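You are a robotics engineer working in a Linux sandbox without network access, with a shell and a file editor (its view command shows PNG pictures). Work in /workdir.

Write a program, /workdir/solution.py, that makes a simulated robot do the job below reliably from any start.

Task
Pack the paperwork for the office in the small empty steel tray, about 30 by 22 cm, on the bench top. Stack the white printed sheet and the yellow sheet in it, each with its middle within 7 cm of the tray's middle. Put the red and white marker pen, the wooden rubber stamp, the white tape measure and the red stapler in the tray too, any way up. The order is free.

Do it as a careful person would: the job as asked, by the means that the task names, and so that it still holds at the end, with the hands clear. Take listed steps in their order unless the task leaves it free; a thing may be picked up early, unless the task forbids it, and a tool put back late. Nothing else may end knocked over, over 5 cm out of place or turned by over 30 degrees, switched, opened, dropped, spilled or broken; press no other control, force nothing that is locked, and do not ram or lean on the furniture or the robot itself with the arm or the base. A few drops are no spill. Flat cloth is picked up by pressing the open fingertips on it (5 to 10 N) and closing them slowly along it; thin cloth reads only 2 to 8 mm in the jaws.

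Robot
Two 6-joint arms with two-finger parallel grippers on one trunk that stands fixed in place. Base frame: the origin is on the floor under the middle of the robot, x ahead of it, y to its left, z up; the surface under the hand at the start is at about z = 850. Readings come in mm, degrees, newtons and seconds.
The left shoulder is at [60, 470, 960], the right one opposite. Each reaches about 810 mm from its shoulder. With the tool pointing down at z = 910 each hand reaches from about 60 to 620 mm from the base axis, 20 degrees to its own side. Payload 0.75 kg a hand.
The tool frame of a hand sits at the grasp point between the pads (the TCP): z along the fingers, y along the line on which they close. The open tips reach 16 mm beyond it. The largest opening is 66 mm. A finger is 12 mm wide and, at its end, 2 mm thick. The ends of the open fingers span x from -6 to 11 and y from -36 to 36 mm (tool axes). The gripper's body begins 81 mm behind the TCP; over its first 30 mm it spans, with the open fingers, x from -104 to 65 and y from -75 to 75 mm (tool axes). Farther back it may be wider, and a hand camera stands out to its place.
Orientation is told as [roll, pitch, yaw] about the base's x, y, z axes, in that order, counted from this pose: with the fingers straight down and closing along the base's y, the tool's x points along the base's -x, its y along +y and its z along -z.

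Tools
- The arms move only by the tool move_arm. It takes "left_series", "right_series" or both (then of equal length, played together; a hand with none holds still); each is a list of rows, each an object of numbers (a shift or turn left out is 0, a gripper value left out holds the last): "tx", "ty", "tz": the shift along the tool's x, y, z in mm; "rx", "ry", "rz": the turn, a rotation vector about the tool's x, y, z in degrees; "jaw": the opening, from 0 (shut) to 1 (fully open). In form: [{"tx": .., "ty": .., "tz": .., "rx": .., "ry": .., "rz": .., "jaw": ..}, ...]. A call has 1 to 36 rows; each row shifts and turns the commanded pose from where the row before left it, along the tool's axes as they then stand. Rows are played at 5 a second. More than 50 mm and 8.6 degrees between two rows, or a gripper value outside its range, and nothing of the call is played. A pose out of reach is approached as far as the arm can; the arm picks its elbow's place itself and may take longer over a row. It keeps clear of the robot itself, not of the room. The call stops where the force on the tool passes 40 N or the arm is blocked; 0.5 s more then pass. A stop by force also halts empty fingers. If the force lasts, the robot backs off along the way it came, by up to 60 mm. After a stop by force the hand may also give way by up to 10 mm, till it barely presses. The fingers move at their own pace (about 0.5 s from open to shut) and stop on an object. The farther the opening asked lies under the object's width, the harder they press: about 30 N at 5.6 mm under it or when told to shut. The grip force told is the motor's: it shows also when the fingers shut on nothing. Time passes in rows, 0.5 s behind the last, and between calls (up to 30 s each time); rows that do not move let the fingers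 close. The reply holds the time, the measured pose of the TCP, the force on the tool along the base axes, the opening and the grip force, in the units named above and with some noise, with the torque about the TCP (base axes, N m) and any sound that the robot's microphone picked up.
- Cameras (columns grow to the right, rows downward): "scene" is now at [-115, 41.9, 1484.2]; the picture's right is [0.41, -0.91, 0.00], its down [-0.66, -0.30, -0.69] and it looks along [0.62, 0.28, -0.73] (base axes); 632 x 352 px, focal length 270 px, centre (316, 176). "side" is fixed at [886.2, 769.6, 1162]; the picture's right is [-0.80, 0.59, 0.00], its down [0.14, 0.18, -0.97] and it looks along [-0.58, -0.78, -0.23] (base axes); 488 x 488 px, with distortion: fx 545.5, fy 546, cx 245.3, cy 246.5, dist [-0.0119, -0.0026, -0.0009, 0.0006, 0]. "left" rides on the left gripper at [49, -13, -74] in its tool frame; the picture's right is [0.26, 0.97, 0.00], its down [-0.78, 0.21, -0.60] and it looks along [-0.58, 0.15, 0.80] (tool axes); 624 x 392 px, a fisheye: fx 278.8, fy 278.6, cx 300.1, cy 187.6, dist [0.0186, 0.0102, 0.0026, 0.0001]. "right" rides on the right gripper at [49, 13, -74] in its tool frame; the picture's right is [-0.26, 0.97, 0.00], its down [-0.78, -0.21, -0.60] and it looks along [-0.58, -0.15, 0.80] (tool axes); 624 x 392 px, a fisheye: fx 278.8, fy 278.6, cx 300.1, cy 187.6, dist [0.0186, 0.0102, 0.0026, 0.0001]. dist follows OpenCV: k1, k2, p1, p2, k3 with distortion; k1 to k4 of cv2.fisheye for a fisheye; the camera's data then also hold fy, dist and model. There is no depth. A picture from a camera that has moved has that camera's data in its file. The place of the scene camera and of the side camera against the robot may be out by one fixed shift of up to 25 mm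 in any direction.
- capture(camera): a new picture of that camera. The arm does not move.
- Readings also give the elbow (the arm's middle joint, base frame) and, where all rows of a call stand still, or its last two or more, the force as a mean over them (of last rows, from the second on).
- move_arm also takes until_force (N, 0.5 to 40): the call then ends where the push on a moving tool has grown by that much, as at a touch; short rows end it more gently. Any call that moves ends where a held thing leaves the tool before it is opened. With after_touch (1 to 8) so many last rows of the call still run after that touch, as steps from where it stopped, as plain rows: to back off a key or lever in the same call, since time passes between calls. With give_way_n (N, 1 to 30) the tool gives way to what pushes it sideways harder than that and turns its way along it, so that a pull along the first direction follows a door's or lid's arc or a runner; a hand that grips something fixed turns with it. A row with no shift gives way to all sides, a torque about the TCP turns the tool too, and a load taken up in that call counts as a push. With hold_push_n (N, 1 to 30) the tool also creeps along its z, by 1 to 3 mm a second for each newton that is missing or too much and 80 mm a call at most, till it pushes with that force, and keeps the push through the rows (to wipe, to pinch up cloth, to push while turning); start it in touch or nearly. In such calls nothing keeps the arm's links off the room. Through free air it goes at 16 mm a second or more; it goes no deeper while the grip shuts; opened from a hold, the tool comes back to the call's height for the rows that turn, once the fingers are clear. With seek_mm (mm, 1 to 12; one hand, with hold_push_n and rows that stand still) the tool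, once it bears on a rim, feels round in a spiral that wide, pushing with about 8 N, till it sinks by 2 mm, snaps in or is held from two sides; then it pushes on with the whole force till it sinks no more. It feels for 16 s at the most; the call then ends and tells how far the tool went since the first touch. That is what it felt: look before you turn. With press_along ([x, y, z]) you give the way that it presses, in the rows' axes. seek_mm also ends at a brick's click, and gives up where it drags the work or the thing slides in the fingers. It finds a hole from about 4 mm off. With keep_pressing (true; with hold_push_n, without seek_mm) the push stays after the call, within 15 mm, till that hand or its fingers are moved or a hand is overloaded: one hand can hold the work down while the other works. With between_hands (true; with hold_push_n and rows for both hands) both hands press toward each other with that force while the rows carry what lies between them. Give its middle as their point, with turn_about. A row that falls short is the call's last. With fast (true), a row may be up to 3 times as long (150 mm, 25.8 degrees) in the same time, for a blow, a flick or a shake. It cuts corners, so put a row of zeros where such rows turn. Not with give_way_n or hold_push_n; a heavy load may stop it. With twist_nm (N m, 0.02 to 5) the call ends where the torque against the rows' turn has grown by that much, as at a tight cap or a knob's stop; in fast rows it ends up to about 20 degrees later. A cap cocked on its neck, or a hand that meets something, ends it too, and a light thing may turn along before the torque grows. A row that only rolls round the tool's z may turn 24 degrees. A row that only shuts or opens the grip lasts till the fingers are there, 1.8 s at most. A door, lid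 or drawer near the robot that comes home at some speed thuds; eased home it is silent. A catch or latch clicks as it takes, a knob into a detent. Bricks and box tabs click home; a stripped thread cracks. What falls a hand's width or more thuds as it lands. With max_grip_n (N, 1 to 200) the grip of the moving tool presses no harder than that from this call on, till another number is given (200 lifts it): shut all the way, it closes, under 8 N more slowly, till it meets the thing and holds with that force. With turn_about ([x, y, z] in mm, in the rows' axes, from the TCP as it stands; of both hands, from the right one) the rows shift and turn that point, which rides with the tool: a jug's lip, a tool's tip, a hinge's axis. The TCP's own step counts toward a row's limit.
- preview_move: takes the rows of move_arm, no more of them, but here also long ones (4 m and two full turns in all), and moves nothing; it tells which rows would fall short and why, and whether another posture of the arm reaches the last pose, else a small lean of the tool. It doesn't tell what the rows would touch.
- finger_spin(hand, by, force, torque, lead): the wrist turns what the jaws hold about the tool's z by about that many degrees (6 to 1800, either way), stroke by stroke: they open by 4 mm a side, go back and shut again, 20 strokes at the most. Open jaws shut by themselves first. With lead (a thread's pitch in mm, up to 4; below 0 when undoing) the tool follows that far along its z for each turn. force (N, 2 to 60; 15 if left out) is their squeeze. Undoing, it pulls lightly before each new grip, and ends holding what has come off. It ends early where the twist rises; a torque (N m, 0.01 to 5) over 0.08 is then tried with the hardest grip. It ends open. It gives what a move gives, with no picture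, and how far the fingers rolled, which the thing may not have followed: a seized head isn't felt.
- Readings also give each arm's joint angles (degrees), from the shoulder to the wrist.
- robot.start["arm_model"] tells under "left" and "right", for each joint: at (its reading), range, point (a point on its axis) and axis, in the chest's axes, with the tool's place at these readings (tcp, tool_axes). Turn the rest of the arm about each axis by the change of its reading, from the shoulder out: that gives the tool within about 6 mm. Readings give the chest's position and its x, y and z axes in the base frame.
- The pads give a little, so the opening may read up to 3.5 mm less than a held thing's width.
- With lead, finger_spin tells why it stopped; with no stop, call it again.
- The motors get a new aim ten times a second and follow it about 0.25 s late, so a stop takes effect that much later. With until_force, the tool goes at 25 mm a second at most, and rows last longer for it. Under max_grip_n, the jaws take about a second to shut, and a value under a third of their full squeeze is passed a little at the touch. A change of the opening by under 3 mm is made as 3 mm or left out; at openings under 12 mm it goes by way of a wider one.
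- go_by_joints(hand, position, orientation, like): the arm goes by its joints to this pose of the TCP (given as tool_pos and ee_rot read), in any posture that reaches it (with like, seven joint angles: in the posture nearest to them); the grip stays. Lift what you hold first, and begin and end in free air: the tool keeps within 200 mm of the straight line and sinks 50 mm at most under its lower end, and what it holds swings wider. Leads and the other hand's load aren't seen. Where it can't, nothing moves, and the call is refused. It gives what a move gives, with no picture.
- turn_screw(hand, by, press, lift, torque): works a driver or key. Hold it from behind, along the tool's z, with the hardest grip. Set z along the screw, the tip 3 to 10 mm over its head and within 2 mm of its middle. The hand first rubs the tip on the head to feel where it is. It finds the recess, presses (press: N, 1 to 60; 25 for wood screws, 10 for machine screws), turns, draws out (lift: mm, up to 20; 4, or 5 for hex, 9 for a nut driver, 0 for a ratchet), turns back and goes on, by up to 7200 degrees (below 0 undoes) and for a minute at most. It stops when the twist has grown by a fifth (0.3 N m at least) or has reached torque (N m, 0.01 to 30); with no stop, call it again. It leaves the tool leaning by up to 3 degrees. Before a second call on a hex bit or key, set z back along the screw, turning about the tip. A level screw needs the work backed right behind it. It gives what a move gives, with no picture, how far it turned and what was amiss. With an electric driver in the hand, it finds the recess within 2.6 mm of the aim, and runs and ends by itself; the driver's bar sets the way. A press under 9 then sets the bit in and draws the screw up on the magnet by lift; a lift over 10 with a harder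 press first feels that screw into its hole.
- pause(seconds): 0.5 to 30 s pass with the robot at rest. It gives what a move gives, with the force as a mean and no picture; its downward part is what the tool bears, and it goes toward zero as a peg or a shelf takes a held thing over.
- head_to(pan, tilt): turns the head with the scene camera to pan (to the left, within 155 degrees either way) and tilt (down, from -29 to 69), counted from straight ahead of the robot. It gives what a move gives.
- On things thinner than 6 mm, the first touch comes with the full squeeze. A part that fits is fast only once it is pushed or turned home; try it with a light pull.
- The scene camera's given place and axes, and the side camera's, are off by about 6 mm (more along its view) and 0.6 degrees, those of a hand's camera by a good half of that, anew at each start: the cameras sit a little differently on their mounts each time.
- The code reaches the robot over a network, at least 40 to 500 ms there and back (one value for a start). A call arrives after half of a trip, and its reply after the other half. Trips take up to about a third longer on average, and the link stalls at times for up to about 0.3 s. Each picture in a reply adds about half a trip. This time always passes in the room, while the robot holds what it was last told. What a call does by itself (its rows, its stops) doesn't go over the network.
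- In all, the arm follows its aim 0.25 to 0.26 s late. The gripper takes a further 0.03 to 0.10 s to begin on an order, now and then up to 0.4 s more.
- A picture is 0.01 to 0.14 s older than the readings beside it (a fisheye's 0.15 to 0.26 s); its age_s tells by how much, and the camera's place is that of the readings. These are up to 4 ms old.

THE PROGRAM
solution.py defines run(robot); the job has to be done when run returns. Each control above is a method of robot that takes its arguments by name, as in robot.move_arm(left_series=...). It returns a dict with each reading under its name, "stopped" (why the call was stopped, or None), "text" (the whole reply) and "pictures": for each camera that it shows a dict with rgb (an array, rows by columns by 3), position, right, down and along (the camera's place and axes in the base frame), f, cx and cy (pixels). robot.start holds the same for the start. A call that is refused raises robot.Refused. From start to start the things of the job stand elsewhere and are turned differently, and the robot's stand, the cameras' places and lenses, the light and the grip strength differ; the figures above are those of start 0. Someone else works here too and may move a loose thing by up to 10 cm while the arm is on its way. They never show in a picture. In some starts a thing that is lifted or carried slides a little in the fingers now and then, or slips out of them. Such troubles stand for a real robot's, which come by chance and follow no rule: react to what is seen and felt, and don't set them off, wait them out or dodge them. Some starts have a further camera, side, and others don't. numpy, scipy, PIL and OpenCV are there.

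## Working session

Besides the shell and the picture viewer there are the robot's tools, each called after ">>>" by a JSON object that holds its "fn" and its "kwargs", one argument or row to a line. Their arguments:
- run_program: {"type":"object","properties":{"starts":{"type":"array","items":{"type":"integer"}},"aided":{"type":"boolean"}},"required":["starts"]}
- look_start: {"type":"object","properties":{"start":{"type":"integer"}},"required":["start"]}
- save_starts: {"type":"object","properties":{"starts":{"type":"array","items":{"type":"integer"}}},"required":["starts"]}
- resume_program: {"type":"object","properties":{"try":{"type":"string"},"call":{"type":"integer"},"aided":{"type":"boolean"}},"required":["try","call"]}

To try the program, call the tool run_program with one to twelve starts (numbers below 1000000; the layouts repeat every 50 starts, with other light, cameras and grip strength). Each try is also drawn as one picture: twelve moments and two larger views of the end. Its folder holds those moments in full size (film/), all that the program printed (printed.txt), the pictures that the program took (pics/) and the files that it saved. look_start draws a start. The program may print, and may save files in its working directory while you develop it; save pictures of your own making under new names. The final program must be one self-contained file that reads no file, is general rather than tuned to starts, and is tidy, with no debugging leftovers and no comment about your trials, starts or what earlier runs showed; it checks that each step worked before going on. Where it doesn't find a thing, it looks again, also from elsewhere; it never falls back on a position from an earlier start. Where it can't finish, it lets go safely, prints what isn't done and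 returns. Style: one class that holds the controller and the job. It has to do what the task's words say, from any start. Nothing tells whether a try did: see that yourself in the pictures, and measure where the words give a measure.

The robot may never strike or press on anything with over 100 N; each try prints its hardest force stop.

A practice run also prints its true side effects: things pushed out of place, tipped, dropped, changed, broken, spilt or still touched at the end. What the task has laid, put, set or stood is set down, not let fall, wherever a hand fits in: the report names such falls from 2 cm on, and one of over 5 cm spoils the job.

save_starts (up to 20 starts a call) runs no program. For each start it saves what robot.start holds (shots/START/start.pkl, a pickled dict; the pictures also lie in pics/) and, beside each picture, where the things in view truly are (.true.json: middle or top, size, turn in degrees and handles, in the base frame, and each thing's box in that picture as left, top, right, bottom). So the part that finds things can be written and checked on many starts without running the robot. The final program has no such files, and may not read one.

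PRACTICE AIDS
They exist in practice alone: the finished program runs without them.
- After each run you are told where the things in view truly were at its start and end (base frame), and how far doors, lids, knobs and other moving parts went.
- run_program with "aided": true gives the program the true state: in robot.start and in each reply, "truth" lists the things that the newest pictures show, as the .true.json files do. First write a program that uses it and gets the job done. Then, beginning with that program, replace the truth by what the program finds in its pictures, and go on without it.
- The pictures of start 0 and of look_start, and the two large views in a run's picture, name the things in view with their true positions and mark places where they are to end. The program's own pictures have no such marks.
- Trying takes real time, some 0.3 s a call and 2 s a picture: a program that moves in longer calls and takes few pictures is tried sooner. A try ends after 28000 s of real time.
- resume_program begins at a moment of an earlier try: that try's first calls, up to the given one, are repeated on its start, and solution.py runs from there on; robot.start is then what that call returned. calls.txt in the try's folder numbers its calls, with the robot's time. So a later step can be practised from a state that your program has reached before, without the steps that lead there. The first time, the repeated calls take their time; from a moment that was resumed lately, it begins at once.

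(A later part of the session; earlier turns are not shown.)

View /workdir/view/e60.png

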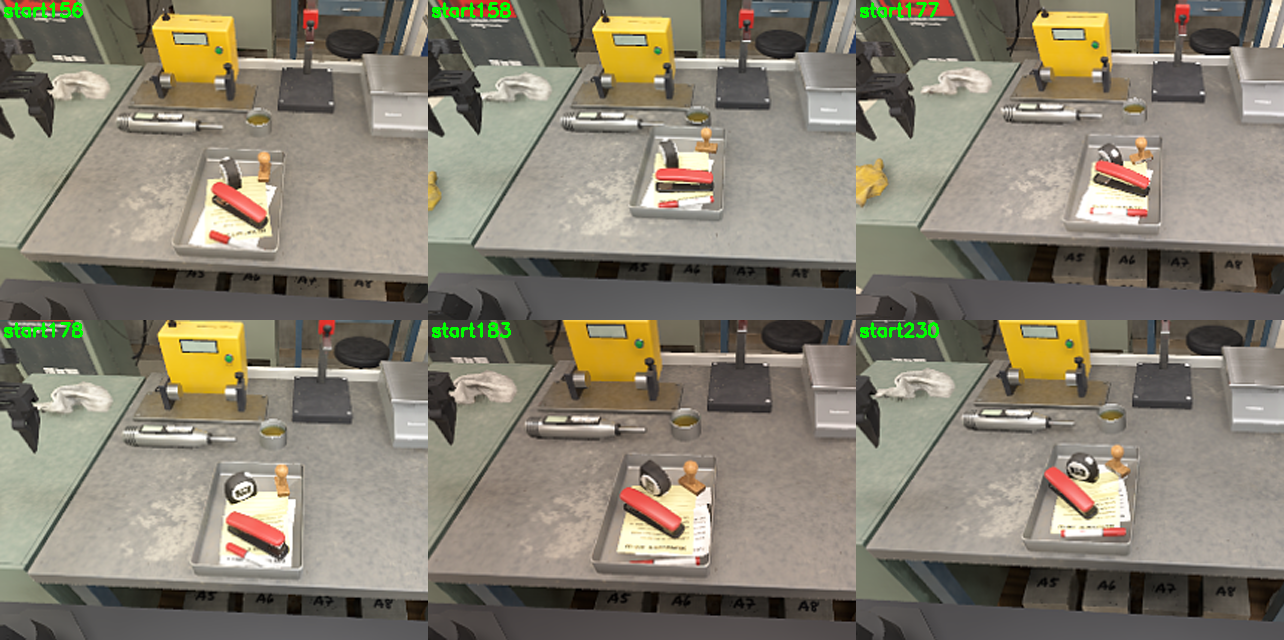

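View /workdir/view/m_183.png

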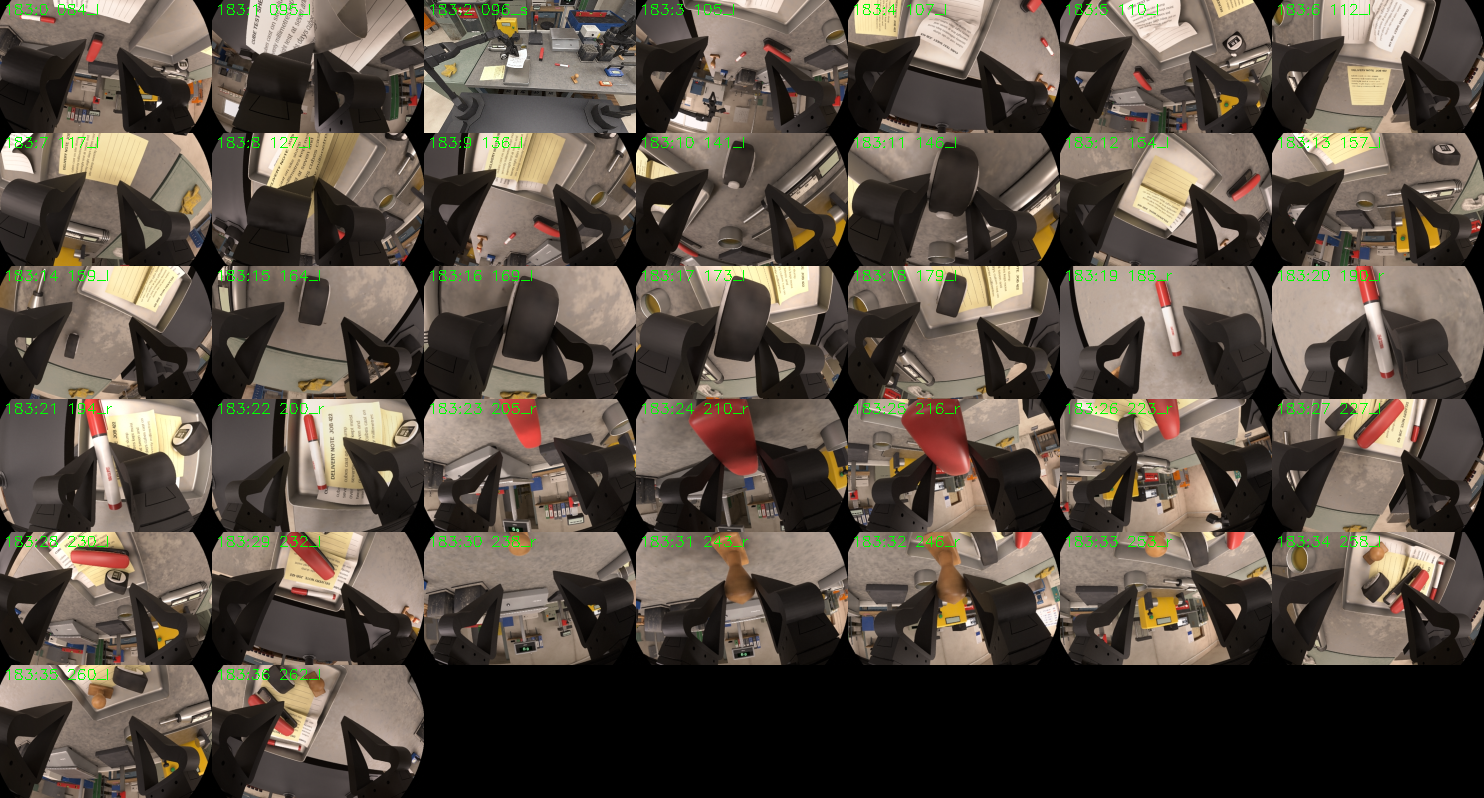

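View /workdir/view/m_178.png

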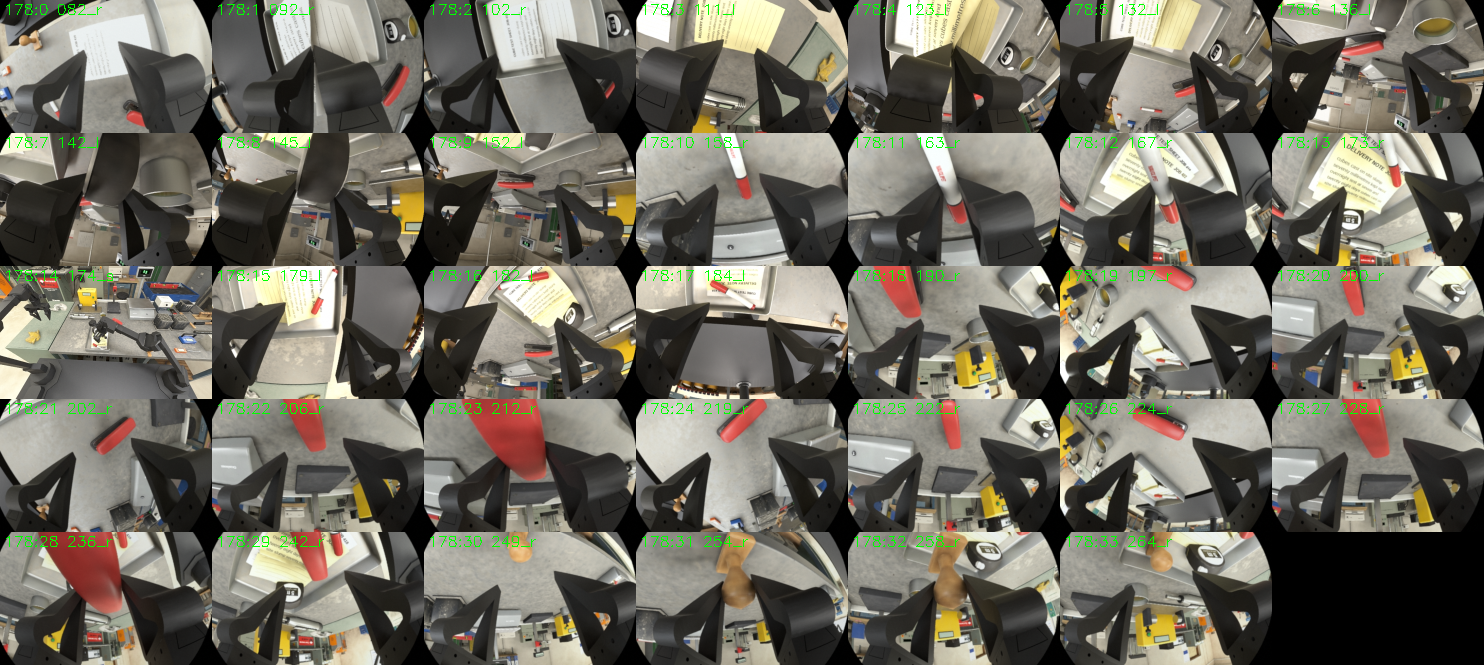

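View /workdir/view/m_230.png

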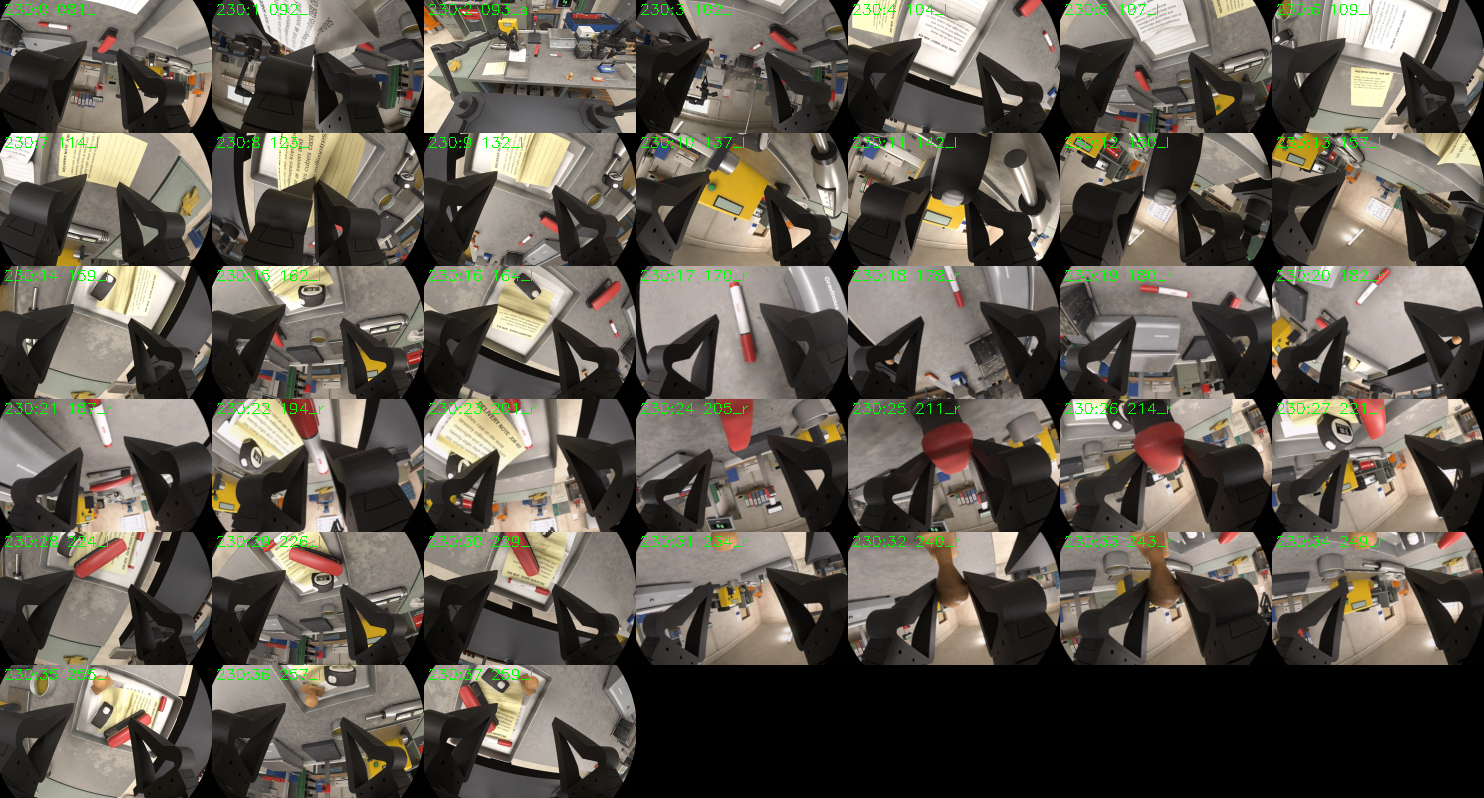

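View /workdir/view/m_159.png

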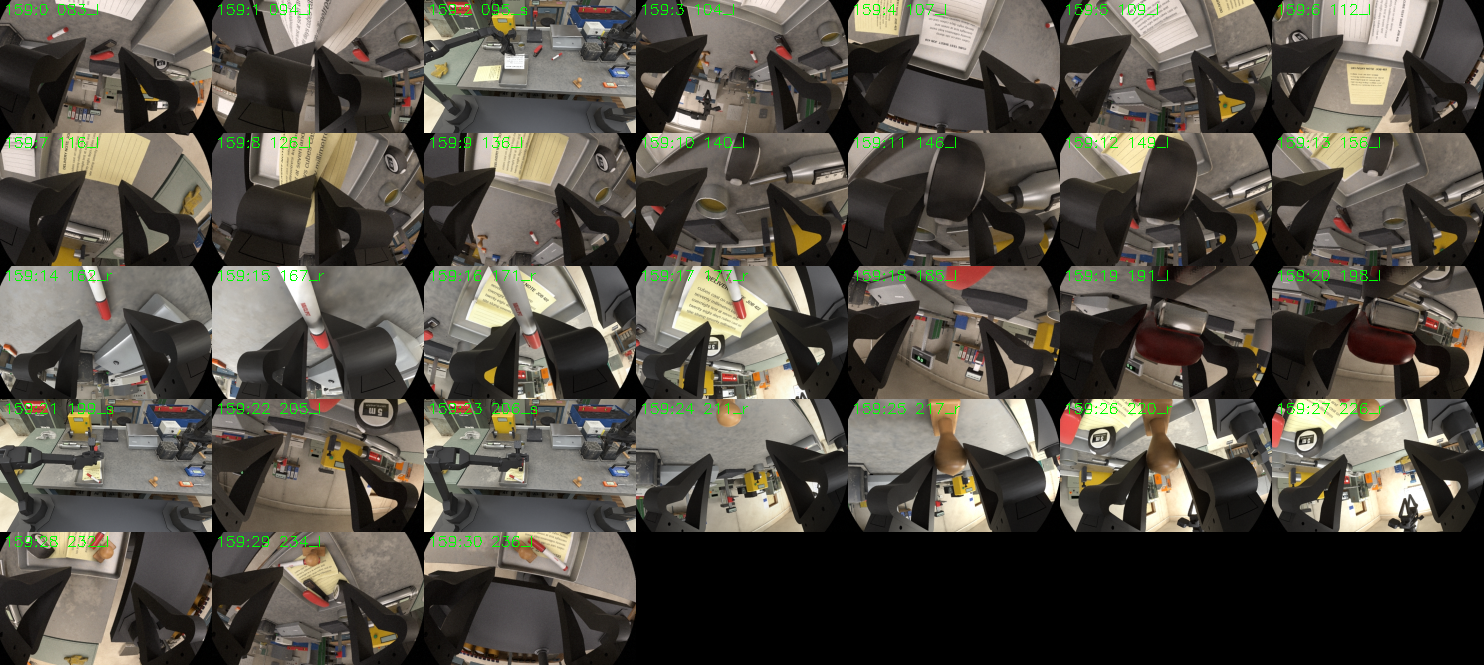

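View /workdir/view/m_170.png

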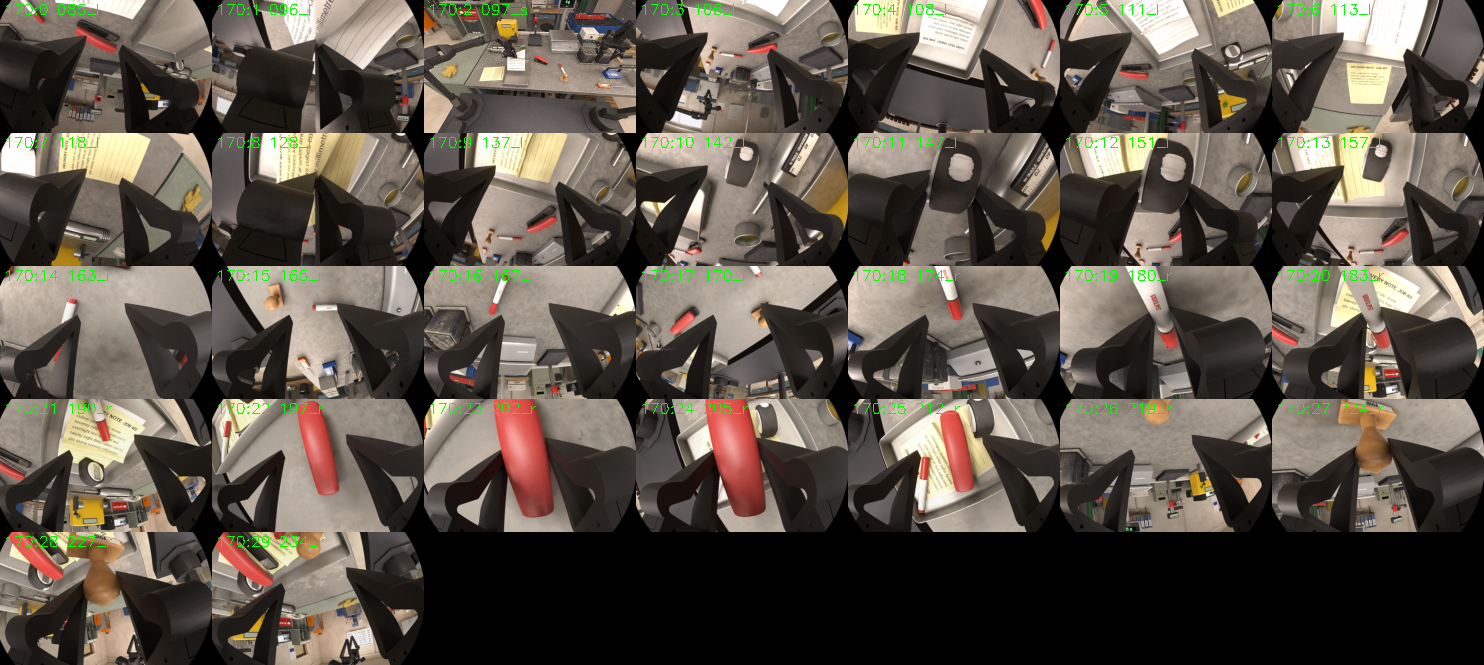

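View /workdir/view/m_172.png

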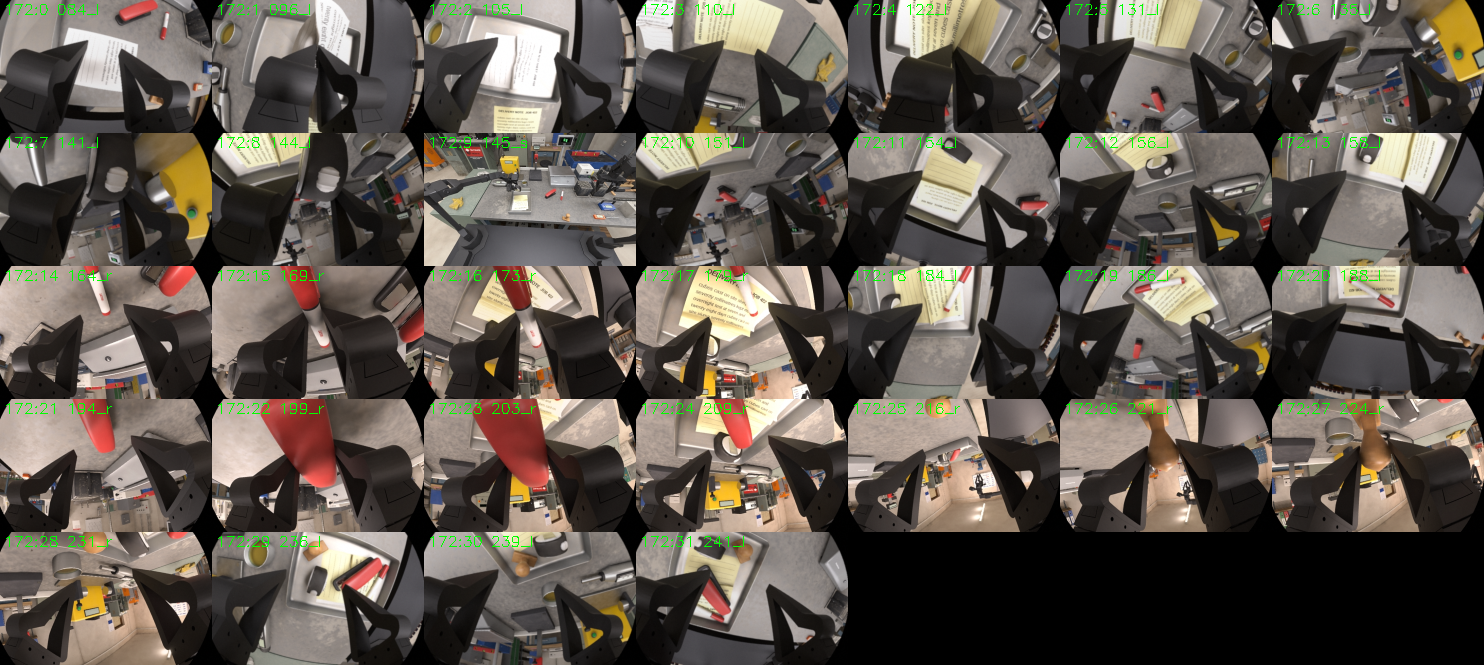

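View /workdir/view/m_158.png

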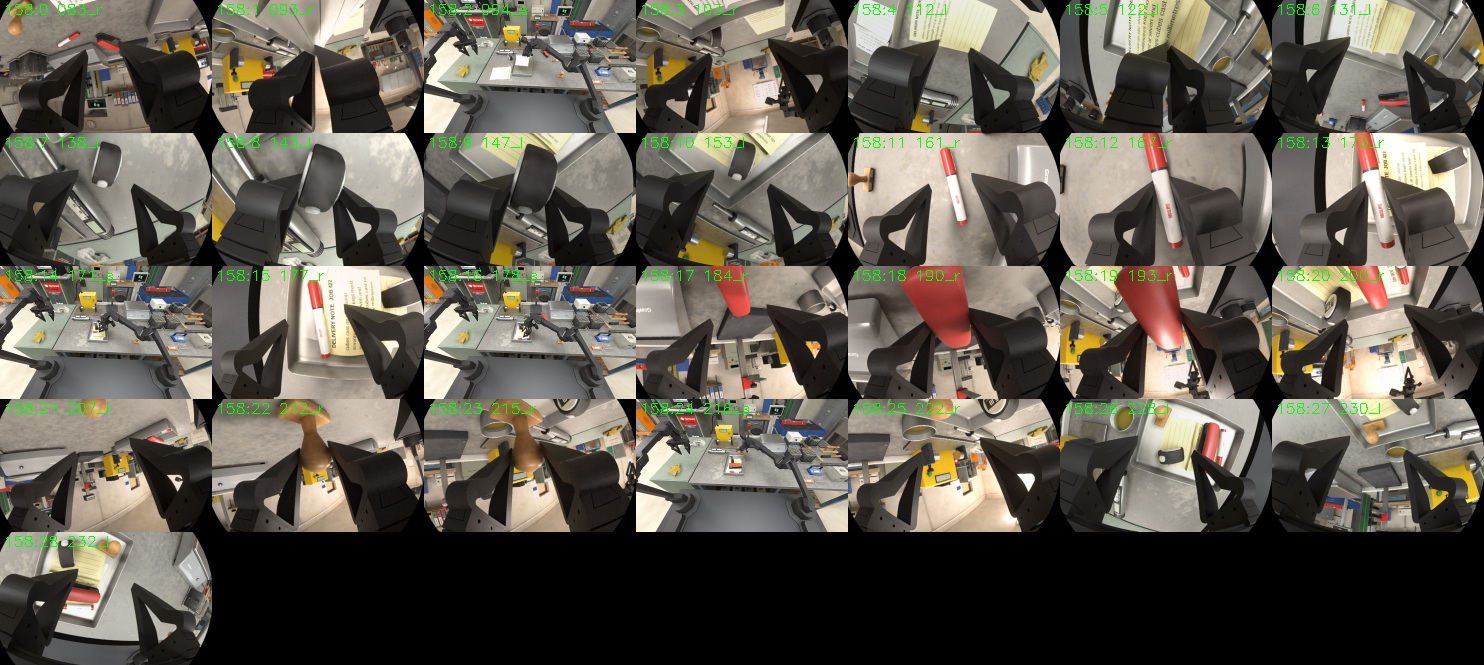

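```bash
cd /workdir && cmp solution.py exp/final_059.py && cmp solution.py runs/060_start230/solution.py && echo "solution.py is the tried version"; grep -nE "open\(|pickle|truth|imwrite|np\.load|np\.save|time\.sleep" solution.py; grep -nE "print\(" solution.py; grep -cE "^class " solution.py; grep -nE "^def |^import |^from " solution.py; grep -niE "#.*(start [0-9]|trial|run [0-9]|earlier|debug|todo)" solution.py; python3 -m pyflakes solution.py 2>&1 | head -5
```

```text
solution.py is the tried version
1249:        print("Not in the tray: " + ", ".join(left_out) if left_out else "Everything is in the tray.")
1
5:from contextlib import suppress
6:from functools import lru_cache
7:from itertools import combinations, product
8:from types import SimpleNamespace
10:import cv2
11:import numpy as np
12:from scipy import ndimage
13:from scipy.spatial.transform import Rotation
1252:def run(robot):
python3.13: No module named pyflakes
```

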